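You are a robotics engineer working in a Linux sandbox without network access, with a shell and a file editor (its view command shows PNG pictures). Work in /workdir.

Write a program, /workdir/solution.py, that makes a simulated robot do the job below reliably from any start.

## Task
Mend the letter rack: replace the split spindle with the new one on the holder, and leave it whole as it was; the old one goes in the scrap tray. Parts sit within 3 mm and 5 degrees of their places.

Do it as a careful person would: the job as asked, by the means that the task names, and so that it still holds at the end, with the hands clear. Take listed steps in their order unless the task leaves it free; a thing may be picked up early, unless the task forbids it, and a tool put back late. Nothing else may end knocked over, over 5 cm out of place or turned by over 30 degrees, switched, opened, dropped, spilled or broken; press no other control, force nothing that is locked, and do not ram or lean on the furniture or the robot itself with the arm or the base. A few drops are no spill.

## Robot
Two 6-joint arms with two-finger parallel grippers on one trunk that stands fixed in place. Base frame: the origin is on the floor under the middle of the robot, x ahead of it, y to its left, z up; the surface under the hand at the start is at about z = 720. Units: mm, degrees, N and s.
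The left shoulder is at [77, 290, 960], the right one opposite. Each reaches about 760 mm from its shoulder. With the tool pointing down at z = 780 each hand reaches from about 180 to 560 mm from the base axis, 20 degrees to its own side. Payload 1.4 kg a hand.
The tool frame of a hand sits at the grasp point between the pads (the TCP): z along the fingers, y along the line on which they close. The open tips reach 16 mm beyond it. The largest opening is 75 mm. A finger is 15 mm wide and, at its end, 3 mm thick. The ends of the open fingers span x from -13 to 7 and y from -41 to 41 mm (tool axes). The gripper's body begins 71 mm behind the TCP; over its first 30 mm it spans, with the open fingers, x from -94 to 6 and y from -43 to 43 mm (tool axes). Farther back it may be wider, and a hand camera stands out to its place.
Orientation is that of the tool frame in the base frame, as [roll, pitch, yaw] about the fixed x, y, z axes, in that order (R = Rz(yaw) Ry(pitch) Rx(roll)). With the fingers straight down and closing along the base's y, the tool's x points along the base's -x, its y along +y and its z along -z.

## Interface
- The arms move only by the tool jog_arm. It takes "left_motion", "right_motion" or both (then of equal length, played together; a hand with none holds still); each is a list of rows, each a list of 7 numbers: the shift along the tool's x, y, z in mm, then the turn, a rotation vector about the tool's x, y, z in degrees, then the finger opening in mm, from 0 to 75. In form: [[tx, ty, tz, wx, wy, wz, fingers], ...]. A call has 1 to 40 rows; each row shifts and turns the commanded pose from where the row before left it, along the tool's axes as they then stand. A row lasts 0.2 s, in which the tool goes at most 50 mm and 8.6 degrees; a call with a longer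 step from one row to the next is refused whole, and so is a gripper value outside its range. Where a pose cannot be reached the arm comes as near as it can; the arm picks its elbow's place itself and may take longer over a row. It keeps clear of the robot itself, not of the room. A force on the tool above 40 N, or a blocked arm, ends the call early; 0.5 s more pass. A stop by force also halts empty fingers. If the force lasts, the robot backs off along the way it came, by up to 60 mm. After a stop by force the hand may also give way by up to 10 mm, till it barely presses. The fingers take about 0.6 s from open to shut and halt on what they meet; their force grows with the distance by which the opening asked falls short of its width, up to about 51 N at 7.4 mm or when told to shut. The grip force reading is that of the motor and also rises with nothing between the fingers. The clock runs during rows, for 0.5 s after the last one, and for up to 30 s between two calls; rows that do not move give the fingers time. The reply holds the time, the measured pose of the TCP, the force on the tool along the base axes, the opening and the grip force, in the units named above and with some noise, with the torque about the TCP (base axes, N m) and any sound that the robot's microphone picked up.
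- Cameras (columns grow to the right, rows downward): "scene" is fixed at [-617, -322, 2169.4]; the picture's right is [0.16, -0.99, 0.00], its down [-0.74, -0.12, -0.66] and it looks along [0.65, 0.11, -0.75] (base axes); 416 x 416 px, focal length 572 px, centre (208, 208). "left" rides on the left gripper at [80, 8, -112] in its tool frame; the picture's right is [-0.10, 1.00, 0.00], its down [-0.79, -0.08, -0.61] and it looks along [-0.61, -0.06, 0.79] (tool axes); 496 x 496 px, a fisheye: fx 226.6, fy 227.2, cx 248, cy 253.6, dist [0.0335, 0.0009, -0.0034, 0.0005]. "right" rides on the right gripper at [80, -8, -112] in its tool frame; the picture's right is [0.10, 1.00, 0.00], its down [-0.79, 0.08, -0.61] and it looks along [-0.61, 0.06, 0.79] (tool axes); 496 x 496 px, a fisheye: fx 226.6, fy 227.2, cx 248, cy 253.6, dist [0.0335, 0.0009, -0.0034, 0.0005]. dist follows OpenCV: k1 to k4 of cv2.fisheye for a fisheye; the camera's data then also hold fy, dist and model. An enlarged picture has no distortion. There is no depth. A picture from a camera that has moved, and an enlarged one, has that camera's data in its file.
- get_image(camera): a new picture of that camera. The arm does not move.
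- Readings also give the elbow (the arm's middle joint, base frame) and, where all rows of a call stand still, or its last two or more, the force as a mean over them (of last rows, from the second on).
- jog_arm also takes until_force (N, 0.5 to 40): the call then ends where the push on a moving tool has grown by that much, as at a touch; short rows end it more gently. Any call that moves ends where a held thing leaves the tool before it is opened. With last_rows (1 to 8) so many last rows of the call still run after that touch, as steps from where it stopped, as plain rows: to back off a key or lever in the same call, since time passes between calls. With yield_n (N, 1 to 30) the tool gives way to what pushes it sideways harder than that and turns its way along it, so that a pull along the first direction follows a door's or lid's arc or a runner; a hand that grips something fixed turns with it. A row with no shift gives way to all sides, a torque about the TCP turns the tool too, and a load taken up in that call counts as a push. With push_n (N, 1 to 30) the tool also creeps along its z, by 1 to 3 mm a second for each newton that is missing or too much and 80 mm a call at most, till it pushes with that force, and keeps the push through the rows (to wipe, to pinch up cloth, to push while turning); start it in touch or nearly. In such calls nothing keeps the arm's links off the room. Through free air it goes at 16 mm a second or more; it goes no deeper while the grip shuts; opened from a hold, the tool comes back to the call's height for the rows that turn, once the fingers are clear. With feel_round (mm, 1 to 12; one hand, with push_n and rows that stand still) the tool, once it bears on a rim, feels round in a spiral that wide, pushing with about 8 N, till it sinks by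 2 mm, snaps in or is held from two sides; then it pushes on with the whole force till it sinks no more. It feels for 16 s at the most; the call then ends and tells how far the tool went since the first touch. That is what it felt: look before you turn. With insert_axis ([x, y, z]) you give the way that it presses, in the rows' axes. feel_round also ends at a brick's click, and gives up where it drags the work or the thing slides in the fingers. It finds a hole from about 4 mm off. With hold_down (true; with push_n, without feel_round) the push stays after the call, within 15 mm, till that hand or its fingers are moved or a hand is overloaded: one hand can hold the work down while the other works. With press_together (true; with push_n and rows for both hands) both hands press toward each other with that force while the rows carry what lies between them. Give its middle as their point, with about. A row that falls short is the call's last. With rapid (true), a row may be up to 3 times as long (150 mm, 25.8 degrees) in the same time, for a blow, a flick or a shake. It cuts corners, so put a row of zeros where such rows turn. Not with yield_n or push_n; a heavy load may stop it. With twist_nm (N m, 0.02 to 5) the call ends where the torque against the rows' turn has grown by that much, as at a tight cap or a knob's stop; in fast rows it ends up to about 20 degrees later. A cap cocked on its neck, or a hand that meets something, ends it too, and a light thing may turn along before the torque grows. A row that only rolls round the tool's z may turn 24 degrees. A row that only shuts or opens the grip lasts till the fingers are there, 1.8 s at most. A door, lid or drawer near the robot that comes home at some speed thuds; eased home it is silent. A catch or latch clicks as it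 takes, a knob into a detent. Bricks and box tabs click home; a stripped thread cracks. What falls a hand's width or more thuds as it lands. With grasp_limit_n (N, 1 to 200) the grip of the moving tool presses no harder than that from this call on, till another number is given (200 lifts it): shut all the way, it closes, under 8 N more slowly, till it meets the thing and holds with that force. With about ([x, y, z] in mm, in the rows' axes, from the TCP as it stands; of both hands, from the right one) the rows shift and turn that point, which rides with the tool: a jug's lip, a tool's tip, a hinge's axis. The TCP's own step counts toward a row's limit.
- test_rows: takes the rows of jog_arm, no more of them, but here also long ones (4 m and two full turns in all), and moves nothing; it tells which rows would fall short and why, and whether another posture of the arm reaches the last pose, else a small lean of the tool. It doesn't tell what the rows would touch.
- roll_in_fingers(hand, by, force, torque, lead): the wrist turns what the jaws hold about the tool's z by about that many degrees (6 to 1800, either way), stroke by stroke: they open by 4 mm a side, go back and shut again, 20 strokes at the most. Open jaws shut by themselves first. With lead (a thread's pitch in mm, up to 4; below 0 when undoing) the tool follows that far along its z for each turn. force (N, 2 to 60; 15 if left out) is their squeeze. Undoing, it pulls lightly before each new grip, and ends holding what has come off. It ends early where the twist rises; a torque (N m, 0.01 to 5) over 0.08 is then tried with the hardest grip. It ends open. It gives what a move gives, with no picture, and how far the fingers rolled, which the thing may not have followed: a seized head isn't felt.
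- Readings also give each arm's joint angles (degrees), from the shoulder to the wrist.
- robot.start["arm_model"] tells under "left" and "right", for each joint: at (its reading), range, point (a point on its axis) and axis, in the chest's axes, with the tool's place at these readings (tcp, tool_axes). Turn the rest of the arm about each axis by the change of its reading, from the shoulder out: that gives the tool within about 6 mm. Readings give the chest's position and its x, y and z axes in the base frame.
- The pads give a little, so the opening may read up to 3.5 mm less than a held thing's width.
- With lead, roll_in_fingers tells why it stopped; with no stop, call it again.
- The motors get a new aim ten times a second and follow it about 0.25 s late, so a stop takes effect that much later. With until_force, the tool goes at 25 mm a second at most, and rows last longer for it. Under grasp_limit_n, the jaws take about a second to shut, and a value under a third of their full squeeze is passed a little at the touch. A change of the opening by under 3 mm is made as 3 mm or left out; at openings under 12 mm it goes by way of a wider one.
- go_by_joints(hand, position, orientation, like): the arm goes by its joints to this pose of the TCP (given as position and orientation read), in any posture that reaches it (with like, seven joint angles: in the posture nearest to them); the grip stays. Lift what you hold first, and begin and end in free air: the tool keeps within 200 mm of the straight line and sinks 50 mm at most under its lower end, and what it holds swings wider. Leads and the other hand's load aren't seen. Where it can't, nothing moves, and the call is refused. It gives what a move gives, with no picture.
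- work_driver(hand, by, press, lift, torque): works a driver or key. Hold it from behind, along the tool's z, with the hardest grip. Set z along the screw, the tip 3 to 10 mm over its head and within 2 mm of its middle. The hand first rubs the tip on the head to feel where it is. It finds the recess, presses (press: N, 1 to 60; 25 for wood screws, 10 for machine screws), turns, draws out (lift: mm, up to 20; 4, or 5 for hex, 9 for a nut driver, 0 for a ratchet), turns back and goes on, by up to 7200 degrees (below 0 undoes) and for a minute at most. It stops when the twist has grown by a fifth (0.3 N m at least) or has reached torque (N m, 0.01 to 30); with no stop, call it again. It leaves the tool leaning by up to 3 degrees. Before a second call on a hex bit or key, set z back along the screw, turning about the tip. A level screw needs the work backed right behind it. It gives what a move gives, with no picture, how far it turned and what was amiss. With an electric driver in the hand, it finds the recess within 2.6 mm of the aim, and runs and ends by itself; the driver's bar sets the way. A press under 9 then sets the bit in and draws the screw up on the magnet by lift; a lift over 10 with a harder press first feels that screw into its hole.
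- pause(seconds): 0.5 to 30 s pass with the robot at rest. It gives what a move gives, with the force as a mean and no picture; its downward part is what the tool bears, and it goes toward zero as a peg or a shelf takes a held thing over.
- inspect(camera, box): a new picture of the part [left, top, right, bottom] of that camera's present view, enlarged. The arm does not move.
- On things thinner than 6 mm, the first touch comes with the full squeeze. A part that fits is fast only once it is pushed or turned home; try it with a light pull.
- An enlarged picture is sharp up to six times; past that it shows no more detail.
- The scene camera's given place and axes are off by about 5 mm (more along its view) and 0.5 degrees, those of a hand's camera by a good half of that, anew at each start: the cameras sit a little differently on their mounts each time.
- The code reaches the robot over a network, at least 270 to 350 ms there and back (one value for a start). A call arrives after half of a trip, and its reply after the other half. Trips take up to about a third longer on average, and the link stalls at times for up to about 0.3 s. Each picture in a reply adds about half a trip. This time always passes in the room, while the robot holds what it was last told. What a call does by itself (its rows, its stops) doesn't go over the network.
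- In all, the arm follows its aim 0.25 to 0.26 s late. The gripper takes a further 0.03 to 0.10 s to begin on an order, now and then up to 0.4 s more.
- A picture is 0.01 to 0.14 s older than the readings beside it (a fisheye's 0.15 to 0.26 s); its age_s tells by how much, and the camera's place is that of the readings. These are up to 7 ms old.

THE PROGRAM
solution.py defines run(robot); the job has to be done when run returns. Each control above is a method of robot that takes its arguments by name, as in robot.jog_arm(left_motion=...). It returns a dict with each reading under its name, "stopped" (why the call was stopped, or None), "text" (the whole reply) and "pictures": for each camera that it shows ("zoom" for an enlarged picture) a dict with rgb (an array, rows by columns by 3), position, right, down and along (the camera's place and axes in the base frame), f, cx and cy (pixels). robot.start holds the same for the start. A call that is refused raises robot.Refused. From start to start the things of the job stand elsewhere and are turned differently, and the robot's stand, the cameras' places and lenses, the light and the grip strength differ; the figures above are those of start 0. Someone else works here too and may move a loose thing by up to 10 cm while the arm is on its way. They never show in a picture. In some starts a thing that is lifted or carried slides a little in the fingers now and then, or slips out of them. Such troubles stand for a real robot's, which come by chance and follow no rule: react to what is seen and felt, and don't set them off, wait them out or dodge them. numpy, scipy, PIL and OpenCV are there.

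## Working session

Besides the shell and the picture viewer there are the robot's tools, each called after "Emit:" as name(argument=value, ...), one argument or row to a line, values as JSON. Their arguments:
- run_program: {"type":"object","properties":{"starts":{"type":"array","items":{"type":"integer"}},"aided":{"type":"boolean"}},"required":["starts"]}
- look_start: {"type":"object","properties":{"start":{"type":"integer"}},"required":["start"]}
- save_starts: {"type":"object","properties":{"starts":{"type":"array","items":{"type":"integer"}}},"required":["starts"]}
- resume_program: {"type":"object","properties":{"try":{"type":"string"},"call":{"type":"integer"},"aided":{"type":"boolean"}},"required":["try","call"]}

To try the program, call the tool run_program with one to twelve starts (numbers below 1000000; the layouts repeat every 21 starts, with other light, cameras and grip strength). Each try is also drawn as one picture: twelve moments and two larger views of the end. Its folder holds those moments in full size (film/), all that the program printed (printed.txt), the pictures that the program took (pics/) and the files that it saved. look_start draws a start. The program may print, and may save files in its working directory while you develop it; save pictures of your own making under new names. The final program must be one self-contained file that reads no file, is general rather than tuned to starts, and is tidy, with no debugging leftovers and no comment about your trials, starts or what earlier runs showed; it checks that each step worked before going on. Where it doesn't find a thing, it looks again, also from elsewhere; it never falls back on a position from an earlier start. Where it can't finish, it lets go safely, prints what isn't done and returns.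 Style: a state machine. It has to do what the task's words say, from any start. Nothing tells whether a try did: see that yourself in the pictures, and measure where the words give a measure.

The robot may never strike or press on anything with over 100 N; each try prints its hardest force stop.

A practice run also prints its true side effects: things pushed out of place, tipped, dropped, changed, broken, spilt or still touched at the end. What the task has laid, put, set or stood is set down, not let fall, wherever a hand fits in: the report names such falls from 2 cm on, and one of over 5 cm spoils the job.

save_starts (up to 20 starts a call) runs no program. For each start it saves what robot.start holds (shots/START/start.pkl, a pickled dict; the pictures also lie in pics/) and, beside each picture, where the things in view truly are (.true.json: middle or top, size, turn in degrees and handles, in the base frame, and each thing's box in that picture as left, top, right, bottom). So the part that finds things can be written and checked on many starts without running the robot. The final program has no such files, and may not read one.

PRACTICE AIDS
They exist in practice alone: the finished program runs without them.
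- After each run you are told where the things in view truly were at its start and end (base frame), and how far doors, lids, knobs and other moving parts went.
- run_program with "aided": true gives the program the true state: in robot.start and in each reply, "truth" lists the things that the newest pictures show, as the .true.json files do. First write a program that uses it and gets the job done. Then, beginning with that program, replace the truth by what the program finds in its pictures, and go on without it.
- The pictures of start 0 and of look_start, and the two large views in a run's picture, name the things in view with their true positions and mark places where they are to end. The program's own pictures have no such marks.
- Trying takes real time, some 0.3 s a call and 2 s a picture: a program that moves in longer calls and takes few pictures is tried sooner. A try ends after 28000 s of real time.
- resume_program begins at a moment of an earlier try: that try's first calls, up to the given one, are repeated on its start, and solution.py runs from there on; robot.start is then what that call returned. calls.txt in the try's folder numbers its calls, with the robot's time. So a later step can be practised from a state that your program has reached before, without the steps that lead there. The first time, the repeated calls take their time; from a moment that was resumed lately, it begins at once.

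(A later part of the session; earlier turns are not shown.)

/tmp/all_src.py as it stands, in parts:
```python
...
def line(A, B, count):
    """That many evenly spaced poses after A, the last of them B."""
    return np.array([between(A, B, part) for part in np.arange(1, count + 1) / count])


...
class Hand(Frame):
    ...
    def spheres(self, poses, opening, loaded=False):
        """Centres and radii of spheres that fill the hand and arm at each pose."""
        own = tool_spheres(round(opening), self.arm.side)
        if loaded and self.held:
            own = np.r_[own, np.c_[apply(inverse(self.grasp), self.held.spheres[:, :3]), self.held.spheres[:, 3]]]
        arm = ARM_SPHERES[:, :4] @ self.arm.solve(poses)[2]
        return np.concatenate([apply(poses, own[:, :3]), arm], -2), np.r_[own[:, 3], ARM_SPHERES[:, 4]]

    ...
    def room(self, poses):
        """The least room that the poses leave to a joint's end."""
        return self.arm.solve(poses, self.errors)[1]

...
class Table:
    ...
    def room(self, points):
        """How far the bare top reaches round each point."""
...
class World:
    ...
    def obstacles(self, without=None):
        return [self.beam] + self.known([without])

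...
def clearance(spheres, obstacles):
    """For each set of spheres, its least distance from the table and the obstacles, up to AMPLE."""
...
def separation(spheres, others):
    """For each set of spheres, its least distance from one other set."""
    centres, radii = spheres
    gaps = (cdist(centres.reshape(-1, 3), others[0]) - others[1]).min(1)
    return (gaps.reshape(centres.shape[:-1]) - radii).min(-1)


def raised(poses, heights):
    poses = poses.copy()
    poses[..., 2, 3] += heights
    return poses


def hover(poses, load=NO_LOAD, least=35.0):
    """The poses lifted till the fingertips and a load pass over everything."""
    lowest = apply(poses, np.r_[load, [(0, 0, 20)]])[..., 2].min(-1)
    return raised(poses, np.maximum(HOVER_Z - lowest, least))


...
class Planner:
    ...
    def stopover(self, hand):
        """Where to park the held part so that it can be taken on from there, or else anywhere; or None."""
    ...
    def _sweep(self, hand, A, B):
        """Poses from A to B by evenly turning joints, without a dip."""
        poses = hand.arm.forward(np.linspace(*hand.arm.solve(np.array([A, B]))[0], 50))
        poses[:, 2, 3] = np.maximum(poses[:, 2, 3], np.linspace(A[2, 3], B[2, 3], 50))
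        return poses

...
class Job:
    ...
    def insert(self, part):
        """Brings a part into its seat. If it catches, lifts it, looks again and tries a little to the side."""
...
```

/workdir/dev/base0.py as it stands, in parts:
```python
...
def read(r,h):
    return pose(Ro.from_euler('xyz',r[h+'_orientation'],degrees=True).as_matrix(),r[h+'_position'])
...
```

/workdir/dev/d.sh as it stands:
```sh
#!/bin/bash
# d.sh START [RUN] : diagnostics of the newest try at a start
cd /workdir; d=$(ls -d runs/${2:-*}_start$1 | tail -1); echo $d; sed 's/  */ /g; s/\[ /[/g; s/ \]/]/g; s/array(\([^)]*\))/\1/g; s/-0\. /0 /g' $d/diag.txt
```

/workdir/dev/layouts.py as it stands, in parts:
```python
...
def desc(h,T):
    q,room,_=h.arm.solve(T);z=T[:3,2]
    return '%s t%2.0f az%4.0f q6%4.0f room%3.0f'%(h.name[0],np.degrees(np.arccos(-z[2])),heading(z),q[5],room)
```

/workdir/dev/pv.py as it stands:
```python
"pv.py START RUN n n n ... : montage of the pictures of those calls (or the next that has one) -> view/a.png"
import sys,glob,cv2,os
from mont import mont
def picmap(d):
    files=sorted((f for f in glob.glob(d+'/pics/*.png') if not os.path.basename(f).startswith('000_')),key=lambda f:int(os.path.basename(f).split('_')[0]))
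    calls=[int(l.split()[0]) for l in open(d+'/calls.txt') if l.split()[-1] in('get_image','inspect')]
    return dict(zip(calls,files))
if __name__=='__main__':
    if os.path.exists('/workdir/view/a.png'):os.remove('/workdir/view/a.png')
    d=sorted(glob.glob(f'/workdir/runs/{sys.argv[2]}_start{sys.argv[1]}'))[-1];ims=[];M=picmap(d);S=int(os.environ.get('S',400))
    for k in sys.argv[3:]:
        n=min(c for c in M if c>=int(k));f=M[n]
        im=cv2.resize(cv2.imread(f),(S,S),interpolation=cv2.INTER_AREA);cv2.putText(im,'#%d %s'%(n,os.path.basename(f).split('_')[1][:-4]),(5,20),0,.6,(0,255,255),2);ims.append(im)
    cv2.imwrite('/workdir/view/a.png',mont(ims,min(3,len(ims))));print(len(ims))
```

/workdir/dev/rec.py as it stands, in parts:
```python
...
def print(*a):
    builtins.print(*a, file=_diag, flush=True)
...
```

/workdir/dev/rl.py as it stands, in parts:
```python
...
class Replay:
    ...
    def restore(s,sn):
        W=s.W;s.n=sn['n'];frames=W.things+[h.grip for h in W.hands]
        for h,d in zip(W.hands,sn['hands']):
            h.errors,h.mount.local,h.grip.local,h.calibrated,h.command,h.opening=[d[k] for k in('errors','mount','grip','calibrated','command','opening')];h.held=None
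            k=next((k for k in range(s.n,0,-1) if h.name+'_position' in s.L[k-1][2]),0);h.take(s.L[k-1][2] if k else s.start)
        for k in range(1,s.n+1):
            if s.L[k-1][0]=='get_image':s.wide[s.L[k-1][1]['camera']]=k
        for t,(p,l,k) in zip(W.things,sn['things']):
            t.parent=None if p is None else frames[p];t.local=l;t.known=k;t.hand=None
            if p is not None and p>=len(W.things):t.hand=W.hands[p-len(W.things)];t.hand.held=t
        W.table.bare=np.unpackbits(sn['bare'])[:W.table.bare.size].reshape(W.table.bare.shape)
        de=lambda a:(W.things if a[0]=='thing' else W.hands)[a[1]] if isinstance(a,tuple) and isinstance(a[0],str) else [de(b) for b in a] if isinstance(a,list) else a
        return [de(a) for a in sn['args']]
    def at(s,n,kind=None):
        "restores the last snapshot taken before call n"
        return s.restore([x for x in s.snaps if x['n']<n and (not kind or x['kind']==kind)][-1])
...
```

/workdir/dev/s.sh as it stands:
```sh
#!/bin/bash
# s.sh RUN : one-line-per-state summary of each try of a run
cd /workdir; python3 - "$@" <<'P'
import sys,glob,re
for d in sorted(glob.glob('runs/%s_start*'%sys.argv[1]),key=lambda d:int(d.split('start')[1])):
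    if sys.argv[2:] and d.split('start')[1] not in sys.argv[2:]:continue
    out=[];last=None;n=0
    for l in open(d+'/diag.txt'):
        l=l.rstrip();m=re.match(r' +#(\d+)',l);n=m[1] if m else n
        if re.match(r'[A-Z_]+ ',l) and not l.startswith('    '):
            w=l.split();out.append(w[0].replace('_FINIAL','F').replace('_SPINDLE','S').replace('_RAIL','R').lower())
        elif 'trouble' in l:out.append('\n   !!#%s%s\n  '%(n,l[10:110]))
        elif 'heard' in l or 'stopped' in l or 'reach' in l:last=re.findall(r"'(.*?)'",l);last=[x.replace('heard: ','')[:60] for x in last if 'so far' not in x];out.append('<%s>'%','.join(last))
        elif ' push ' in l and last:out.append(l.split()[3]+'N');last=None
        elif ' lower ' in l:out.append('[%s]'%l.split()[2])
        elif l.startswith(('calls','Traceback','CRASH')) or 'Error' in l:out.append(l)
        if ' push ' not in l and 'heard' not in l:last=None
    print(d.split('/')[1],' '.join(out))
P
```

Emit:
run_program(
  starts=[12,13,14,15,0,3,22,23,25,26,28,30],
  aided=true,
)

```text
start 12: the program ran to its end; ended at 887 s after 598 calls; force stops 0; side effects: none; picture: runs/024_start12/film.png
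truly, at the start (base frame, mm): letter rack middle [387.0, 1.0, 772.0], turned -116.0 degrees; spindle middle [378.0, 46.0, 768.0], turned -116.0 degrees; spindle middle [573.0, -110.0, 772.0], turned -62.0 degrees; spindle middle [345.0, -20.0, 768.0], turned -116.0 degrees; top rail middle [362.0, 13.0, 804.0], turned -116.0 degrees; ball finial middle [394.0, 80.0, 823.0], turned -116.0 degrees; ball finial middle [329.0, -54.0, 823.0], turned -116.0 degrees; split spindle middle [362.0, 13.0, 768.0], turned -116.0 degrees; tray top [312.0, 196.0, 724.0], turned 69.0 degrees; scrap tray middle [312.0, 196.0, 731.0], turned 69.0 degrees; letter rack leaflet middle [569.0, 350.0, 853.0], turned -61.0 degrees; holder middle [573.0, -110.0, 731.0], turned -62.0 degrees
truly, at the end (base frame, mm): letter rack middle [386.0, 1.0, 772.0], turned -115.0 degrees; spindle middle [377.0, 46.0, 768.0], turned -116.0 degrees; spindle middle [361.0, 13.0, 768.0], turned -130.0 degrees; spindle middle [345.0, -21.0, 768.0], turned -115.0 degrees; top rail middle [361.0, 13.0, 804.0], turned 64.0 degrees; ball finial middle [393.0, 80.0, 823.0], turned -130.0 degrees; ball finial middle [329.0, -54.0, 823.0], turned -85.0 degrees; split spindle middle [312.0, 173.0, 731.0], turned 145.0 degrees; tray top [311.0, 193.0, 724.0], turned 69.0 degrees; scrap tray middle [311.0, 193.0, 731.0], turned 69.0 degrees; letter rack leaflet middle [569.0, 350.0, 853.0], turned -61.0 degrees

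start 13: the program ran to its end; ended at 608 s after 408 calls; force stops 0; side effects: none; picture: runs/024_start13/film.png
truly, at the start (base frame, mm): letter rack middle [455.0, 9.0, 772.0], turned -85.0 degrees; spindle middle [424.0, 43.0, 768.0], turned -85.0 degrees; spindle middle [622.0, -148.0, 772.0], turned -22.0 degrees; spindle middle [430.0, -30.0, 768.0], turned -85.0 degrees; top rail middle [427.0, 6.0, 804.0], turned -85.0 degrees; ball finial middle [421.0, 80.0, 823.0], turned -85.0 degrees; ball finial middle [434.0, -67.0, 823.0], turned -85.0 degrees; split spindle middle [427.0, 6.0, 768.0], turned -85.0 degrees; tray top [318.0, 205.0, 724.0], turned -45.0 degrees; scrap tray middle [318.0, 205.0, 731.0], turned -45.0 degrees; letter rack leaflet middle [581.0, 289.0, 853.0], turned -29.0 degrees; holder middle [622.0, -148.0, 731.0], turned -22.0 degrees
truly, at the end (base frame, mm): letter rack middle [456.0, 10.0, 772.0], turned -85.0 degrees; spindle middle [425.0, 44.0, 768.0], turned -85.0 degrees; spindle middle [429.0, 7.0, 768.0], turned -10.0 degrees; spindle middle [432.0, -29.0, 768.0], turned -85.0 degrees; top rail middle [212.0, 413.0, 726.0], turned -55.0 degrees; ball finial middle [274.0, 47.0, 733.0], turned -90.0 degrees; ball finial middle [327.0, -79.0, 733.0], turned -88.0 degrees; split spindle middle [329.0, 248.0, 731.0], turned 19.0 degrees; tray top [317.0, 206.0, 724.0], turned -45.0 degrees; scrap tray middle [317.0, 206.0, 731.0], turned -45.0 degrees; letter rack leaflet middle [581.0, 289.0, 853.0], turned -29.0 degrees

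start 14: the program ran to its end; ended at 1010 s after 657 calls; force stops 0; side effects: none; picture: runs/024_start14/film.png
truly, at the start (base frame, mm): letter rack middle [502.0, -52.0, 772.0], turned -73.0 degrees; spindle middle [464.0, -25.0, 768.0], turned -73.0 degrees; spindle middle [503.0, -251.0, 772.0], turned -147.0 degrees; spindle middle [486.0, -95.0, 768.0], turned -73.0 degrees; top rail middle [475.0, -60.0, 804.0], turned -73.0 degrees; ball finial middle [453.0, 11.0, 823.0], turned -73.0 degrees; ball finial middle [497.0, -131.0, 823.0], turned -73.0 degrees; split spindle middle [475.0, -60.0, 768.0], turned -73.0 degrees; tray top [687.0, 151.0, 724.0], turned -34.0 degrees; holder middle [503.0, -251.0, 731.0], turned -147.0 degrees; letter rack leaflet middle [784.0, -228.0, 853.0], turned -132.0 degrees
truly, at the end (base frame, mm): letter rack middle [501.0, -52.0, 772.0], turned -73.0 degrees; spindle middle [464.0, -25.0, 768.0], turned -72.0 degrees; spindle middle [475.0, -60.0, 768.0], turned 18.0 degrees; spindle middle [486.0, -95.0, 768.0], turned -73.0 degrees; top rail middle [475.0, -60.0, 804.0], turned 107.0 degrees; ball finial middle [452.0, 10.0, 823.0], turned 62.0 degrees; ball finial middle [497.0, -131.0, 823.0], turned -72.0 degrees; split spindle middle [710.0, 148.0, 731.0], turned 139.0 degrees; tray top [689.0, 152.0, 724.0], turned -34.0 degrees; holder middle [502.0, -252.0, 731.0], turned -147.0 degrees

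start 15: the program ran to its end; ended at 958 s after 634 calls; force stops 0; side effects: none; picture: runs/024_start15/film.png
truly, at the start (base frame, mm): letter rack middle [473.0, -68.0, 772.0], turned 149.0 degrees; spindle middle [519.0, -64.0, 768.0], turned 149.0 degrees; spindle middle [451.0, -281.0, 772.0], turned -113.0 degrees; spindle middle [456.0, -25.0, 768.0], turned 149.0 degrees; top rail middle [488.0, -44.0, 804.0], turned 149.0 degrees; ball finial middle [551.0, -83.0, 823.0], turned 149.0 degrees; ball finial middle [425.0, -6.0, 823.0], turned 149.0 degrees; split spindle middle [488.0, -44.0, 768.0], turned 149.0 degrees; tray top [629.0, 106.0, 724.0], turned -135.0 degrees; holder middle [451.0, -281.0, 731.0], turned -113.0 degrees; letter rack leaflet middle [708.0, -282.0, 853.0], turned -137.0 degrees; scrap tray middle [629.0, 106.0, 731.0], turned -135.0 degrees
truly, at the end (base frame, mm): letter rack middle [472.0, -68.0, 772.0], turned 149.0 degrees; spindle middle [519.0, -63.0, 768.0], turned 149.0 degrees; spindle middle [487.0, -44.0, 768.0], turned -86.0 degrees; spindle middle [456.0, -25.0, 768.0], turned 149.0 degrees; top rail middle [487.0, -44.0, 804.0], turned 149.0 degrees; ball finial middle [550.0, -82.0, 823.0], turned 101.0 degrees; ball finial middle [424.0, -6.0, 823.0], turned -121.0 degrees; split spindle middle [642.0, 127.0, 731.0], turned 138.0 degrees; tray top [631.0, 106.0, 724.0], turned -135.0 degrees; holder middle [450.0, -282.0, 731.0], turned -113.0 degrees

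start 0: the program ran to its end; ended at 706 s after 493 calls; force stops 0; side effects: none; picture: runs/024_start0/film.png
truly, at the start (base frame, mm): letter rack middle [334.0, -5.0, 772.0], turned -102.0 degrees; spindle middle [314.0, 37.0, 768.0], turned -102.0 degrees; spindle middle [369.0, -326.0, 772.0], turned -113.0 degrees; spindle middle [299.0, -36.0, 768.0], turned -102.0 degrees; top rail middle [306.0, 1.0, 804.0], turned -102.0 degrees; ball finial middle [321.0, 73.0, 823.0], turned -102.0 degrees; ball finial middle [291.0, -72.0, 823.0], turned -102.0 degrees; split spindle middle [306.0, 1.0, 768.0], turned -102.0 degrees; tray top [629.0, 106.0, 724.0], turned -135.0 degrees; holder middle [369.0, -326.0, 731.0], turned -113.0 degrees; scrap tray middle [629.0, 106.0, 731.0], turned -135.0 degrees; letter rack leaflet middle [587.0, -391.0, 853.0], turned -127.0 degrees
truly, at the end (base frame, mm): letter rack middle [334.0, -5.0, 772.0], turned -102.0 degrees; spindle middle [315.0, 38.0, 768.0], turned -102.0 degrees; spindle middle [307.0, 1.0, 768.0], turned -132.0 degrees; spindle middle [299.0, -35.0, 768.0], turned -102.0 degrees; top rail middle [307.0, 1.0, 804.0], turned -102.0 degrees; ball finial middle [323.0, 74.0, 823.0], turned -103.0 degrees; ball finial middle [292.0, -71.0, 823.0], turned 79.0 degrees; split spindle middle [625.0, 111.0, 731.0], turned -40.0 degrees; tray top [630.0, 106.0, 724.0], turned -135.0 degrees; holder middle [368.0, -325.0, 731.0], turned -113.0 degrees; letter rack leaflet middle [587.0, -391.0, 853.0], turned -127.0 degrees

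start 3: the program ran to its end; ended at 770 s after 542 calls; force stops 0; side effects: none; picture: runs/024_start3/film.png
truly, at the start (base frame, mm): letter rack middle [483.0, -5.0, 772.0], turned -78.0 degrees; spindle middle [448.0, 25.0, 768.0], turned -78.0 degrees; spindle middle [596.0, -152.0, 772.0], turned -25.0 degrees; spindle middle [464.0, -47.0, 768.0], turned -78.0 degrees; top rail middle [456.0, -11.0, 804.0], turned -78.0 degrees; ball finial middle [440.0, 61.0, 823.0], turned -78.0 degrees; ball finial middle [471.0, -84.0, 823.0], turned -78.0 degrees; split spindle middle [456.0, -11.0, 768.0], turned -78.0 degrees; tray top [389.0, 205.0, 724.0], turned -45.0 degrees; scrap tray middle [389.0, 205.0, 731.0], turned -45.0 degrees; holder middle [596.0, -152.0, 731.0], turned -25.0 degrees
truly, at the end (base frame, mm): letter rack middle [482.0, -5.0, 772.0], turned -78.0 degrees; spindle middle [447.0, 25.0, 768.0], turned -78.0 degrees; spindle middle [455.0, -11.0, 768.0], turned -18.0 degrees; spindle middle [462.0, -47.0, 768.0], turned -78.0 degrees; top rail middle [455.0, -11.0, 804.0], turned -78.0 degrees; ball finial middle [439.0, 61.0, 823.0], turned -153.0 degrees; ball finial middle [470.0, -83.0, 823.0], turned -153.0 degrees; split spindle middle [406.0, 200.0, 731.0], turned -46.0 degrees; tray top [392.0, 208.0, 724.0], turned -44.0 degrees; scrap tray middle [392.0, 208.0, 731.0], turned -44.0 degrees

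start 22: the program ran to its end; ended at 161 s after 88 calls; force stops 0; side effects: none; picture: runs/024_start22/film.png
truly, at the start (base frame, mm): letter rack middle [546.0, -193.0, 772.0], turned -161.0 degrees; spindle middle [572.0, -155.0, 768.0], turned -161.0 degrees; spindle middle [529.0, -335.0, 772.0], turned -103.0 degrees; spindle middle [502.0, -179.0, 768.0], turned -161.0 degrees; top rail middle [537.0, -167.0, 804.0], turned -161.0 degrees; ball finial middle [607.0, -143.0, 823.0], turned -161.0 degrees; ball finial middle [467.0, -191.0, 823.0], turned -161.0 degrees; split spindle middle [537.0, -167.0, 768.0], turned -161.0 degrees; tray top [471.0, 80.0, 724.0], turned -160.0 degrees; scrap tray middle [471.0, 80.0, 731.0], turned -160.0 degrees; holder middle [529.0, -335.0, 731.0], turned -103.0 degrees
truly, at the end (base frame, mm): letter rack middle [547.0, -193.0, 772.0], turned -161.0 degrees; spindle middle [573.0, -154.0, 768.0], turned -161.0 degrees; spindle middle [529.0, -335.0, 772.0], turned -103.0 degrees; spindle middle [503.0, -178.0, 768.0], turned -161.0 degrees; top rail middle [538.0, -166.0, 804.0], turned -161.0 degrees; ball finial middle [637.0, -119.0, 731.0], turned -109.0 degrees; ball finial middle [468.0, -190.0, 823.0], turned -161.0 degrees; split spindle middle [538.0, -166.0, 768.0], turned -161.0 degrees; tray top [471.0, 80.0, 724.0], turned -160.0 degrees; holder middle [529.0, -335.0, 731.0], turned -103.0 degrees; scrap tray middle [471.0, 80.0, 731.0], turned -160.0 degrees

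start 23: the program ran to its end; ended at 734 s after 505 calls; force stops 0; side effects: none; picture: runs/024_start23/film.png
truly, at the start (base frame, mm): letter rack middle [398.0, -11.0, 772.0], turned -47.0 degrees; spindle middle [353.0, -3.0, 768.0], turned -47.0 degrees; spindle middle [603.0, -70.0, 772.0], turned -6.0 degrees; spindle middle [403.0, -57.0, 768.0], turned -47.0 degrees; top rail middle [378.0, -30.0, 804.0], turned -47.0 degrees; ball finial middle [327.0, 24.0, 823.0], turned -47.0 degrees; ball finial middle [428.0, -84.0, 823.0], turned -47.0 degrees; split spindle middle [378.0, -30.0, 768.0], turned -47.0 degrees; tray top [520.0, 166.0, 724.0], turned -16.0 degrees; holder middle [603.0, -70.0, 731.0], turned -6.0 degrees; scrap tray middle [520.0, 166.0, 731.0], turned -16.0 degrees
truly, at the end (base frame, mm): letter rack middle [398.0, -10.0, 772.0], turned -47.0 degrees; spindle middle [352.0, -2.0, 768.0], turned -47.0 degrees; spindle middle [377.0, -29.0, 768.0], turned -47.0 degrees; spindle middle [403.0, -56.0, 768.0], turned -47.0 degrees; top rail middle [377.0, -29.0, 804.0], turned -47.0 degrees; ball finial middle [327.0, 26.0, 823.0], turned -47.0 degrees; ball finial middle [428.0, -83.0, 823.0], turned -22.0 degrees; split spindle middle [508.0, 165.0, 731.0], turned -178.0 degrees; tray top [521.0, 165.0, 724.0], turned -16.0 degrees; scrap tray middle [521.0, 165.0, 731.0], turned -16.0 degrees

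start 25: the program ran to its end; ended at 578 s after 396 calls; force stops 0; side effects: none; picture: runs/024_start25/film.png
truly, at the start (base frame, mm): letter rack middle [447.0, -96.0, 772.0], turned -48.0 degrees; spindle middle [402.0, -87.0, 768.0], turned -48.0 degrees; spindle middle [660.0, 28.0, 772.0], turned -18.0 degrees; spindle middle [451.0, -142.0, 768.0], turned -48.0 degrees; top rail middle [426.0, -114.0, 804.0], turned -48.0 degrees; ball finial middle [377.0, -60.0, 823.0], turned -48.0 degrees; ball finial middle [476.0, -169.0, 823.0], turned -48.0 degrees; split spindle middle [426.0, -114.0, 768.0], turned -48.0 degrees; tray top [348.0, 181.0, 724.0], turned -161.0 degrees; scrap tray middle [348.0, 181.0, 731.0], turned -161.0 degrees; holder middle [660.0, 28.0, 731.0], turned -18.0 degrees
truly, at the end (base frame, mm): letter rack middle [448.0, -96.0, 772.0], turned -48.0 degrees; spindle middle [402.0, -87.0, 768.0], turned -50.0 degrees; spindle middle [427.0, -115.0, 768.0], turned -49.0 degrees; spindle middle [452.0, -142.0, 768.0], turned -48.0 degrees; top rail middle [329.0, 46.0, 726.0], turned -1.0 degrees; ball finial middle [280.0, 0.0, 733.0], turned -45.0 degrees; ball finial middle [553.0, -304.0, 733.0], turned -46.0 degrees; split spindle middle [326.0, 171.0, 731.0], turned -54.0 degrees; tray top [346.0, 179.0, 724.0], turned -161.0 degrees; scrap tray middle [346.0, 179.0, 731.0], turned -161.0 degrees

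start 26: the program ran to its end; ended at 838 s after 569 calls; force stops 0; side effects: none; picture: runs/024_start26/film.png
truly, at the start (base frame, mm): letter rack middle [427.0, -49.0, 772.0], turned 148.0 degrees; spindle middle [473.0, -45.0, 768.0], turned 148.0 degrees; spindle middle [434.0, -308.0, 772.0], turned -144.0 degrees; spindle middle [410.0, -6.0, 768.0], turned 148.0 degrees; top rail middle [442.0, -25.0, 804.0], turned 148.0 degrees; ball finial middle [505.0, -64.0, 823.0], turned 148.0 degrees; ball finial middle [379.0, 13.0, 823.0], turned 148.0 degrees; split spindle middle [442.0, -25.0, 768.0], turned 148.0 degrees; tray top [629.0, 106.0, 724.0], turned -135.0 degrees; holder middle [434.0, -308.0, 731.0], turned -144.0 degrees; scrap tray middle [629.0, 106.0, 731.0], turned -135.0 degrees
truly, at the end (base frame, mm): letter rack middle [427.0, -49.0, 772.0], turned 149.0 degrees; spindle middle [473.0, -44.0, 768.0], turned 149.0 degrees; spindle middle [442.0, -25.0, 768.0], turned -91.0 degrees; spindle middle [410.0, -6.0, 768.0], turned 149.0 degrees; top rail middle [442.0, -25.0, 804.0], turned 149.0 degrees; ball finial middle [505.0, -63.0, 823.0], turned 148.0 degrees; ball finial middle [378.0, 13.0, 823.0], turned 149.0 degrees; split spindle middle [640.0, 127.0, 731.0], turned 136.0 degrees; tray top [630.0, 106.0, 724.0], turned -135.0 degrees; holder middle [434.0, -308.0, 731.0], turned -144.0 degrees

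start 28: the program ran to its end; ended at 508 s after 300 calls; force stops 0; side effects: none; picture: runs/024_start28/film.png
truly, at the start (base frame, mm): letter rack middle [526.0, 20.0, 772.0], turned -91.0 degrees; spindle middle [499.0, 57.0, 768.0], turned -91.0 degrees; spindle middle [534.0, -156.0, 772.0], turned -81.0 degrees; spindle middle [498.0, -17.0, 768.0], turned -91.0 degrees; top rail middle [498.0, 20.0, 804.0], turned -91.0 degrees; ball finial middle [499.0, 94.0, 823.0], turned -91.0 degrees; ball finial middle [497.0, -54.0, 823.0], turned -91.0 degrees; split spindle middle [498.0, 20.0, 768.0], turned -91.0 degrees; tray top [520.0, 320.0, 724.0], turned -90.0 degrees; holder middle [534.0, -156.0, 731.0], turned -81.0 degrees
truly, at the end (base frame, mm): letter rack middle [528.0, 19.0, 772.0], turned -91.0 degrees; spindle middle [501.0, 56.0, 768.0], turned -91.0 degrees; spindle middle [534.0, -156.0, 772.0], turned -81.0 degrees; spindle middle [499.0, -18.0, 768.0], turned -91.0 degrees; top rail middle [348.0, 381.0, 726.0], turned 123.0 degrees; ball finial middle [390.0, 127.0, 733.0], turned -89.0 degrees; ball finial middle [524.0, -109.0, 732.0], turned -61.0 degrees; split spindle middle [500.0, 19.0, 768.0], turned -92.0 degrees; tray top [520.0, 320.0, 724.0], turned -90.0 degrees; scrap tray middle [520.0, 320.0, 731.0], turned -90.0 degrees; holder middle [534.0, -156.0, 731.0], turned -81.0 degrees

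start 30: the program ran to its end; ended at 805 s after 528 calls; force stops 0; side effects: none; picture: runs/024_start30/film.png
truly, at the start (base frame, mm): letter rack middle [432.0, 0.0, 772.0], turned -67.0 degrees; spindle middle [391.0, 23.0, 768.0], turned -67.0 degrees; spindle middle [627.0, -73.0, 772.0], turned -43.0 degrees; spindle middle [420.0, -45.0, 768.0], turned -67.0 degrees; top rail middle [406.0, -11.0, 804.0], turned -67.0 degrees; ball finial middle [377.0, 57.0, 823.0], turned -67.0 degrees; ball finial middle [435.0, -79.0, 823.0], turned -67.0 degrees; split spindle middle [406.0, -11.0, 768.0], turned -67.0 degrees; tray top [344.0, 218.0, 724.0], turned -134.0 degrees; scrap tray middle [344.0, 218.0, 731.0], turned -134.0 degrees; holder middle [627.0, -73.0, 731.0], turned -43.0 degrees; letter rack leaflet middle [686.0, 239.0, 853.0], turned -29.0 degrees
truly, at the end (base frame, mm): letter rack middle [430.0, 1.0, 772.0], turned -67.0 degrees; spindle middle [390.0, 24.0, 768.0], turned -67.0 degrees; spindle middle [405.0, -10.0, 768.0], turned -52.0 degrees; spindle middle [419.0, -44.0, 768.0], turned -67.0 degrees; top rail middle [404.0, -10.0, 804.0], turned -67.0 degrees; ball finial middle [376.0, 58.0, 823.0], turned 40.0 degrees; ball finial middle [434.0, -78.0, 823.0], turned -68.0 degrees; split spindle middle [364.0, 227.0, 731.0], turned -37.0 degrees; tray top [347.0, 219.0, 724.0], turned -134.0 degrees; scrap tray middle [347.0, 219.0, 731.0], turned -134.0 degrees
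```

```bash
cd /workdir; bash dev/s.sh 024 | sed 's/pullf <[a-z,]*> [0-9]*N//g' | cut -c1-330
```

```text
024_start0 pullf [-0.4] <pop> 7N park [-0.9] pullf [-0.3] <pop> 9N park [-1.6] liftr park [0.8] scrap [-2.8] fits [0.1] fitr [1.4] fitf [0.3] <snap> 10N fitf 
   !!#416 (injected drop of the finial at [ 259. -112.  863.], in rack [124. -23. 143.])
   <thud> 
   !!#418 the finial slipped out
   fitf [1.9] <snap> 12N calls 493 cpu 75 clock 706.1
024_start3 pullf [-0.1] <pop> 13N park [-0.8] pullf [-1.4] <pop> 9N park [-3.0] liftr park [-1.2] scrap [-3.1] fits [-1.2] fitr [19.2] [-0.7] fitf 
   !!#391 the finial has moved
   fitf [7.8] [7.5] [0.6] <snap> 12N fitf 
   !!#481 the finial has moved
   fitf [-0.2] <snap> 10N calls 542 cpu 83 clock 763.4
024_start12 pullf [-0.7] <pop> 9N park [0.2] pullf [-1.0] <pop> 7N park [-0.4] liftr park [1.6] scrap [-2.7] fits [-0.9] fitr 
   !!#363 (injected drop of the rail at [478. 168. 857.], in rack [-191.   43.  137.])
   <thud> 
   !!#365 the rail slipped out
   fitr [-0.9] fitf 
   !!#449 (injected drop of the finial at [ 457. -122.  855.], in rack [ 78. 150. 135.])
   <thud> 
   !!#451 the finial slipped out
   fitf 
   !!#470 the finial has moved
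   fitf [8.9] [8.4] [0.7] <snap> 12N fitf [0.8] <snap> 12N calls 598 cpu 87 clock 884.3
024_start13 pullf [-2.0] <pop> 7N park [1.1] pullf [1.6] <pop> 9N park [-2.0] liftr park [0.3] scrap 
   !!#240 (injected drop of the split spindle at [430.  -3. 859.], in rack [  9.   3. 139.])
   <thud> 
   !!#241 the split spindle slipped out
   scrap [-1.0] fits [-0.0] fitr 
   !!#384 (injected drop of the rail at [233. 420. 856.], in rack [-426. -169.  136.])
   <thud> 
   !!#386 the rail slipped out
   fitr 
   !!#396 no hand can take the rail
   fitr 
   !!#396 no hand can take the rail
   fitr 
   !!#396 no hand can take the rail
   fitr 
   !!#396 no hand can take the rail
   fitr 
   !!#396 no hand can take the rail
   calls 408 cpu 63 clock 607.9
024_start14 pullf [-0.7] <pop> 13N park [-0.3] pullf [-0.5] <pop> 15N park [-0.9] liftr park 
   !!#196 (injected drop of the rail at [ 403. -111.  873.], in rack [ 32. -79. 153.])
   <thud> 
   !!#198 the rail slipped out
   scrap [-1.7] fits [-0.7] fitr [1.3] 
   !!#377 the rail cannot be brought to its place as it is held
   fitr 
   !!#397 (injected drop of the rail at [ 345. -140.  870.], in rack [  43. -142.  150.])
   <thud> 
   !!#399 the rail slipped out
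   fitr [19.0] [-1.1] fitf [8.4] [7.9] [5.1] [0.5] <snap> 17N fitf [1.2] <snap> 22N 
   !!#640 not seen in its place: split spindle
   calls 657 cpu 96 clock 1004.6
024_start15 pullf [-1.4] <pop> 11N park [-1.2] pullf [-0.9] <pop> 11N park [-1.0] liftr park [0.1] scrap [-2.1] fits 
   !!#293 (injected drop of the new spindle at [ 454. -276.  854.], in rack [-91. 221. 134.])
   <thud> 
   !!#295 the new spindle slipped out
   fits [-0.4] fitr [22.2] [21.3] [21.7] [1.9] fitf 
   !!#441 the finial has moved
   fitf 
   !!#462 (injected drop of the finial at [ 373. -153.  848.], in rack [ 39. 155. 128.])
   <thud> 
   !!#463 the finial slipped out
   fitf 
   !!#477 the finial has moved
   fitf [0.3] <snap> 10N fitf [1.4] <snap> 17N 
   !!#609 not seen in its place: split spindle
   calls 634 cpu 111 clock 958.3
024_start22 pullf [-2.8] <pop> 13N park 
   !!#58 there is no free way for the left hand
   park 
   !!#58 there is no free way for the left hand
   park 
   !!#58 there is no free way for the left hand
   park 
   !!#58 there is no free way for the left hand
   park 
   !!#58 there is no free way for the left hand
   park 
   !!#58 there is no free way for the left hand
   
   !!#58 there is no free way for the left hand
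   [109.2] calls 88 cpu 22 clock 160.7
024_start23 pullf [-0.1] <pop> 7N park [0.9] pullf [-0.6] <pop> 11N park [-1.7] liftr park [0.8] scrap [-1.9] fits [-1.2] fitr [-0.0] fitf [1.0] <snap> 10N fitf 
   !!#426 the finial has moved
   fitf [1.2] <snap> 10N calls 505 cpu 73 clock 734.1
024_start25 pullf [-1.7] <pop> 13N park [-1.4] pullf [-1.6] <pop> 11N park [-1.5] liftr park [1.4] scrap [-2.7] fits [-2.3] fitr 
   !!#371 (injected drop of the rail at [329.  50. 861.], in rack [-184.   39.  141.])
   <thud> 
   !!#373 the rail slipped out
   fitr 
   !!#384 no hand can take the rail
   fitr 
   !!#384 no hand can take the rail
   fitr 
   !!#384 no hand can take the rail
   fitr 
   !!#384 no hand can take the rail
   fitr 
   !!#384 no hand can take the rail
   calls 396 cpu 59 clock 578.3
024_start26 pullf [-1.5] <pop> 9N park [2.3] pullf [0.6] <pop> 15N park [-1.5] liftr park [0.1] scrap [-3.3] fits [-0.4] fitr [0.8] fitf [0.1] <snap> 17N fitf [0.3] <snap> 17N 
   !!#532 not seen in its place: split spindle
   calls 569 cpu 97 clock 838.0
024_start28 pullf [-0.2] <pop> 9N park [-0.3] pullf [-3.8] <pop> 13N 
   !!#120 (injected drop of the finial at [502. -40. 833.], in rack [ 56.  -2. 113.])
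   <thud> 
   !!#121 the finial slipped out
   liftr park 
   !!#159 (injected drop of the rail at [499.  20. 856.], in rack [ -3.  -7. 136.])
   
   !!#159 the rail slipped out
   scrap <stopped in row 1 (left hand): the arm was blocked (hand on s> 
   !!#186 stopped in row 1 (left hand): the arm was blocked (hand on something outside); the commanded pose i
   scrap <stopped in row 1 (left hand): the arm was blocked (hand on s> 
   !!#207 stopped in row 1 (left hand): the arm was blocked (hand on something outside); the commanded pose i
   scrap <stopped in row 1 (left hand): the arm was blocked (hand on s> 
   !!#220 stopped in row 1 (left hand): the arm was blocked (hand on something outside); the commanded pose i
   scrap 
   !!#253 the split spindle is not to be seen where it was
   scrap 
   !!#257 the split spindle is not to be seen where it was
   [-9.9] 
   !!#298 the split spindle is not to be seen where it was
   calls 300 cpu 73 clock 508.0
024_start30 pullf [-1.2] <pop> 11N park [-0.2] pullf [-1.0] <pop> 9N park [-0.9] liftr park [1.5] scrap [-3.1] fits [-0.8] fitr [0.7] fitf 
   !!#374 (injected drop of the finial at [254.  60. 856.], in rack [-126. -115.  136.])
   <thud> 
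   !!#376 the finial slipped out
   fitf [1.4] <snap> 14N fitf [0.7] <snap> 10N calls 528 cpu 86 clock 804.6
```

```bash
cd /workdir; bash dev/d.sh 22 024 | cut -c1-250 | tail -52
```

```text
runs/024_start22
SURVEY 
 #1 travel l t30 az0 q6 33 room20 [320. 140. 1060.] off [-0.6 -1.4 -1.5]
 #3 travel r t30 az0 q6 33 room20 [320. -140. 1060.] off [-0.9 -1.2 -0.7]
 #7 locate l rack ('0.93', 610, [540.8, -166.6, 720.5], -161, 0)
 #8 locate r rack ('0.87', 549, [542.5, -171.8, 721.2], -164, 1)
 #9 locate l holder ('0.93', 114, [528.6, -336.1, 720.], 77, 0)
 #10 locate l tray ('0.57', 184, [474.8, 80.2, 720.], -161, 0)
 #11 locate l leaflet ('0.76', 254, [783.6, -9.5, 720.], -89, 0)
 #11 survey [('rack', 539.0, -168.0, -162), ('hold', 529.0, -336.0, 77), ('tray', 475.0, 80.0, -161), ('leaf', 784.0, -9.0, -89)] [[-0.1, 0.1, 0. , -0.2, -0.2, -0.6], [0.5, 0 , 0.1, 0.2, -0.2, -1.8]]
 #12 travel l t30 az0 q6 -5 room22 [300. 320. 1060.] off [0.3 0.6 0.6]
 #13 travel r t30 az0 q6 -5 room22 [300. -320. 1060.] off [1.2 1.5 1.3]
 #16 locate l rack ('0.89', 534, [535. , -165.5, 715.8], -162, 0)
 #17 locate r rack ('0.82', 382, [537. , -173.6, 713.], -162, 1)
 #17 survey [('rack', 540.0, -167.0, -162), ('hold', 529.0, -336.0, 77), ('tray', 475.0, 80.0, -161), ('leaf', 784.0, -9.0, -89)] [[-0.1, 0.1, -0.1, -0.4, -0.4, -0.3], [0.5, -0.5, 0 , 0.2, -0.8, -1.7]]
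PULL_FINIAL finial
 #18 travel l t70 az0 q6 25 room10 [544. -161. 862.] off [0.3 0.5 3.9]
 #19 look l d[0.2 2.6 -5.] e[-0.2 0.5 0. -0.4 -0.2 -0.8] rac0.7 new0.6 rai0.4 fin0.6 fin0.9 spl0.8 spi0.7 spi0.9
 #22 look lz d[-0.1 1.2 -2.7] e[-0.3 0.6 0.1 -0.3 -0.3 -0.8] rac0.7 new0.6 rai0.8 fin1.0 fin0.8 spl0.7 spi0.5 spi1.0
 #25 settle 3 [0.2 -0.1 12.3] [0.1 0.1 -0.2]
 #33 lower -2.8 gap 0.0 10:0.3/0.3/3 10:1.0/0.2/5 6:0.6/0.4/5 2:0.7/0.3/3 -1:0.9/0.4/2 -2:0.6/0.3/4 -2:1.0/0.3/6 -0:1.6/0.6/8
 #34 travel r t37 az50 q6 -20 room15 [604. -149. 871.] off [0.5 -3.3 4.8]
 #36 look r d[2.6 -11. -3.3] e[-0.6 -0.2 0.1 0.1 -0.9 -2.] rac0.9 rai0.8 fin0.5 spl0.6 spi0.8 spi0.8
 #39 look rz d[-0.3 -1.5 -0.1] e[-0.9 -0.3 0.2 0.1 -1.2 -1.9] rac0.7 rai0.9 fin0.8 spl0.2 spi0.6 spi0.1
 #41 settle 2 [0.3 -0.1 23.6] [0.1 -0.2 0.]
 #47 settle 5 [0.7 0 0.1] [0. 0 0.]
 #49 push r 5 moved [0. 0.2 0.8] F [-2.5 -1.9 -2.4] l 10 moved [-1. -1.4 -1.2] F [2.5 -2.8 3.9]
 #50 push r 7 moved [0. 0.6 0.5] F [-5.4 -1.5 -2.1] l 13 moved [-0.8 -1.3 -1.4] F [0.1 -1. 4.9]
 #51 push r 9 moved [0.3 0.4 1.2] F [2.2 -0.6 -1.3] l 16 moved [-1.4 0.4 -2.1] F [-3.4 5.9 6.2]
 #52 push r 11 moved [0.2 -0.2 0.6] F [-5.8 -0.4 -3.9] l 19 moved [1.3 1.9 -2.4] F [-3.2 3.1 5.7]
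 #53 ['heard: pop']
 #53 push r 13 moved [12.9 6.9 19.4] F [-3. -0.2 -0.1] l 22 moved [0.6 2.3 -2.1] F [-2.9 5. 5.5]
 #54 lift None gap 20.1 
 #58 look rz d[-0.2 0 -0.9] e[-0.8 -0.2 0.2 0.2 -0.8 -2.] rac0.6 rai0.9 fin0.4 spl0.7 spi0.0 held 80/180 grip [-0.5 0 -0.6] [-0.1 0.1 0.]
PARK finial
 trouble: there is no free way for the left hand
PARK finial
 trouble: there is no free way for the left hand
PARK finial
 trouble: there is no free way for the left hand
PARK finial
 trouble: there is no free way for the left hand
PARK finial
 trouble: there is no free way for the left hand
PARK finial
 trouble: there is no free way for the left hand
 trouble: there is no free way for the left hand
 #82 lower 109.2 gap 19.8 130:0.4/0.2/1 127:0.8/0.1/1 126:0.4/0.2/3 124:0.2/0.2/2 122:0.6/0.3/3 118:0.5/0.1/2 117:0.1/0.2/4 113:0.5/0.1/2 110:0.3/0.1/1 110:0.7/0.2/4 109:1.0/0.4/6 -0:0.4/0.1/8
 #88 travel l t30 az0 q6 -5 room22 [300. 320. 1060.] off [0.2 -0.2 -0.5]
Not done: PULL_FINIAL (finial), LIFT_RAIL (rail), SCRAP (split spindle), FIT_SPINDLE (new spindle), FIT_RAIL (rail), FIT_FINIAL (finial), FIT_FINIAL (finial), CHECK
calls 88 cpu 22 clock 160.7
```

View /workdir/runs/024_start22/film.png

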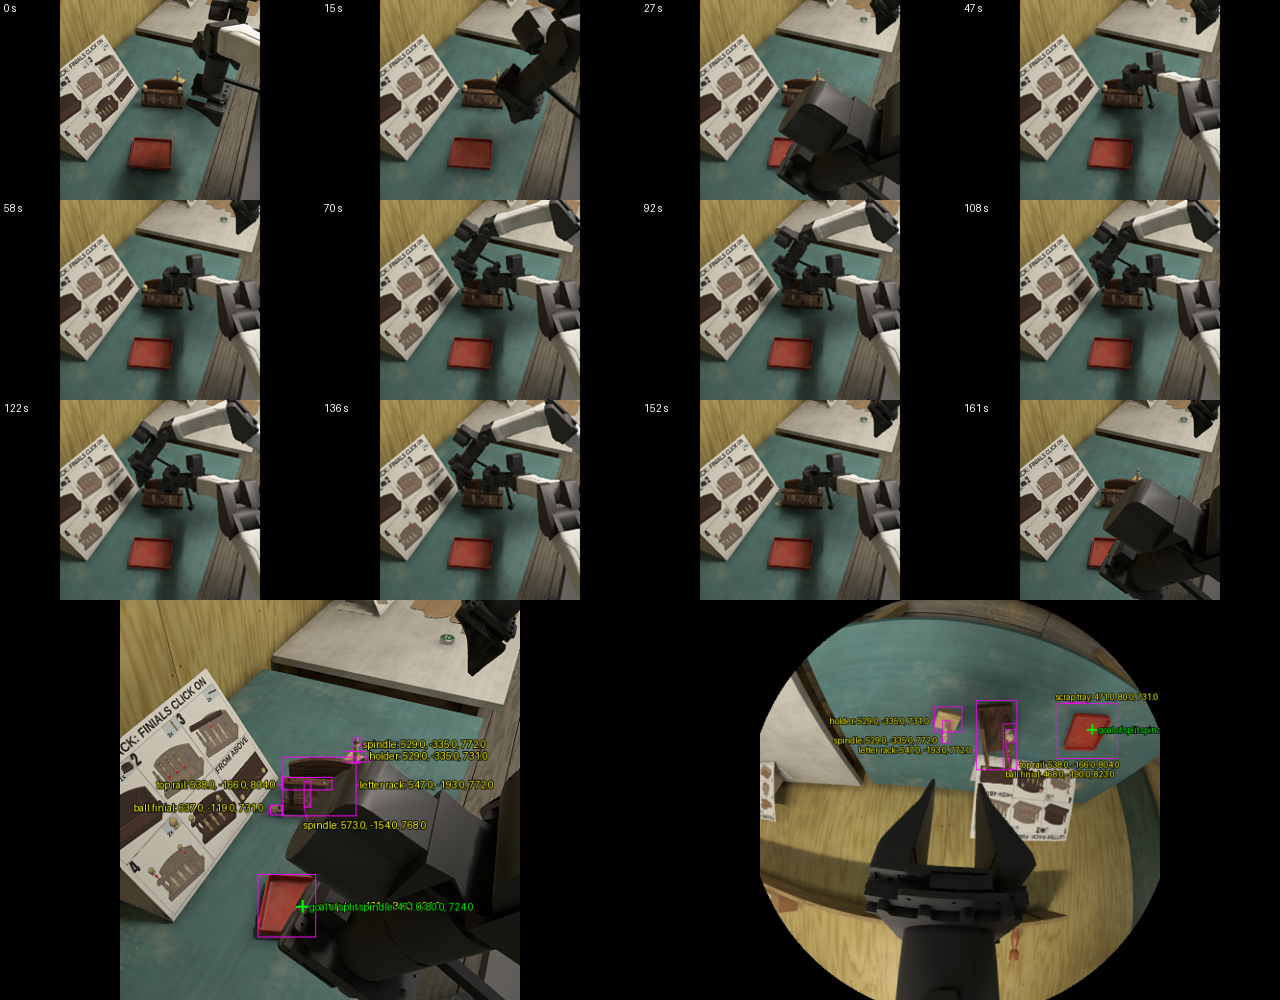

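```bash
cd /workdir/dev; python3 - <<'EOF'
import re
s=open('rl.py').read()
s=s.replace("        W.table.bare=np.unpackbits","        for t,sp in zip(W.things,sn.get('spreads',[])):t.spread=sp\n        W.table.bare=np.unpackbits")
open('rl.py','w').write(s)
EOF
cat > /tmp/t.py <<'EOF'
import sys;sys.path.insert(0,'/workdir/dev')
from rl import *
R=Replay(22,'024');part,=R.at(59,'PARK');W=R.W;P=Planner(W);h=part.hand;o=W.other(h)
T=P.stopover(h);print(T[:3,3],desc(h,T@h.grasp))
for hand,goal in ((h,hover(T@h.grasp,h.load)),(o,o.home),(h,h.home)):
    other=W.other(hand);beside, obstacles = other.spheres(other.world, other.gap, True), W.obstacles(hand.held)
    rise = line(hand.world, hover(hand.world, hand.load, 0.0), 50)
    rise = rise[:max(np.cumprod(hand.room(rise) > min(2, hand.room(hand.world) - 0.5)).sum(), 1)];top=rise[-1]
    print(hand.name,hand.point,top[:3,3],'apart',separation(hand.spheres(rise, hand.gap, True), beside)[::7])
    for vias, lift in itertools.product(([], [hand.home]), (0, 40, 90)):
        stops = [top, raised(top, lift), *vias, raised(goal, lift), goal]
        path = np.concatenate([P._sweep(hand, A, B) for A, B in zip(stops, stops[1:])]);spheres = hand.spheres(path, hand.gap, True)
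        c,s=clearance(spheres, obstacles), separation(spheres, beside)
        print('  ',len(vias),lift,'clear %.1f %.1f @%d'%(c[0],c.min(),c.argmin()),'sep %.1f %.1f @%d'%(s[0],s.min(),s.argmin()),'room %.1f'%hand.room(path).min())
EOF
python3 /tmp/t.py
```

```text
Traceback (most recent call last):
  File "/tmp/t.py", line 4, in <module>
    T=P.stopover(h);print(T[:3,3],desc(h,T@h.grasp))
                                  ^^^^
NameError: name 'desc' is not defined
```

```bash
cd /workdir/dev; sed -i 's/^from rl import \*/from rl import *\nfrom layouts import desc/' /tmp/t.py; python3 /tmp/t.py
```

```text
[ 400. -300.  720.] r t37 az  47 q6 -39 room 41
right [ 617.72 -141.02  849.98] [ 617.72 -141.02  875.35] apart [11.15 11.08 11.21 10.96  9.74  8.7   7.87  7.24]
   0 0 clear 20.0 20.0 @0 sep 7.2 6.6 @64 room 14.7
   0 40 clear 20.0 20.0 @0 sep 7.2 6.7 @10 room 10.6
   0 90 clear 20.0 20.0 @0 sep 7.2 6.9 @3 room 0.6
   1 0 clear 20.0 20.0 @0 sep 7.2 7.2 @0 room 14.7
   1 40 clear 20.0 20.0 @0 sep 7.2 6.7 @10 room 10.6
   1 90 clear 20.0 20.0 @0 sep 7.2 6.9 @3 room 0.6
left [ 544.48 -160.53  822.66] [ 544.48 -160.53  861.58] apart [ 11.23  11.85  12.44   7.49   2.59  -2.25  -7.03 -11.73]
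   0 0 clear 20.0 20.0 @0 sep -11.7 -16.0 @53 room 10.8
   0 40 clear 20.0 20.0 @0 sep -11.7 -42.4 @49 room 9.0
   0 90 clear 20.0 20.0 @0 sep -11.7 -57.1 @42 room 1.4
   1 0 clear 20.0 20.0 @0 sep -11.7 -16.0 @53 room 10.8
   1 40 clear 20.0 20.0 @0 sep -11.7 -42.4 @49 room 9.0
   1 90 clear 20.0 20.0 @0 sep -11.7 -57.1 @42 room 1.4
right [ 617.72 -141.02  849.98] [ 617.72 -141.02  875.35] apart [11.15 11.08 11.21 10.96  9.74  8.7   7.87  7.24]
   0 0 clear 20.0 20.0 @0 sep 7.2 7.2 @0 room 14.7
   0 40 clear 20.0 20.0 @0 sep 7.2 6.7 @10 room 10.6
   0 90 clear 20.0 20.0 @0 sep 7.2 6.9 @3 room 0.6
   1 0 clear 20.0 20.0 @0 sep 7.2 7.2 @0 room 14.7
   1 40 clear 20.0 20.0 @0 sep 7.2 6.7 @10 room 10.6
   1 90 clear 20.0 20.0 @0 sep 7.2 6.9 @3 room 0.6
```

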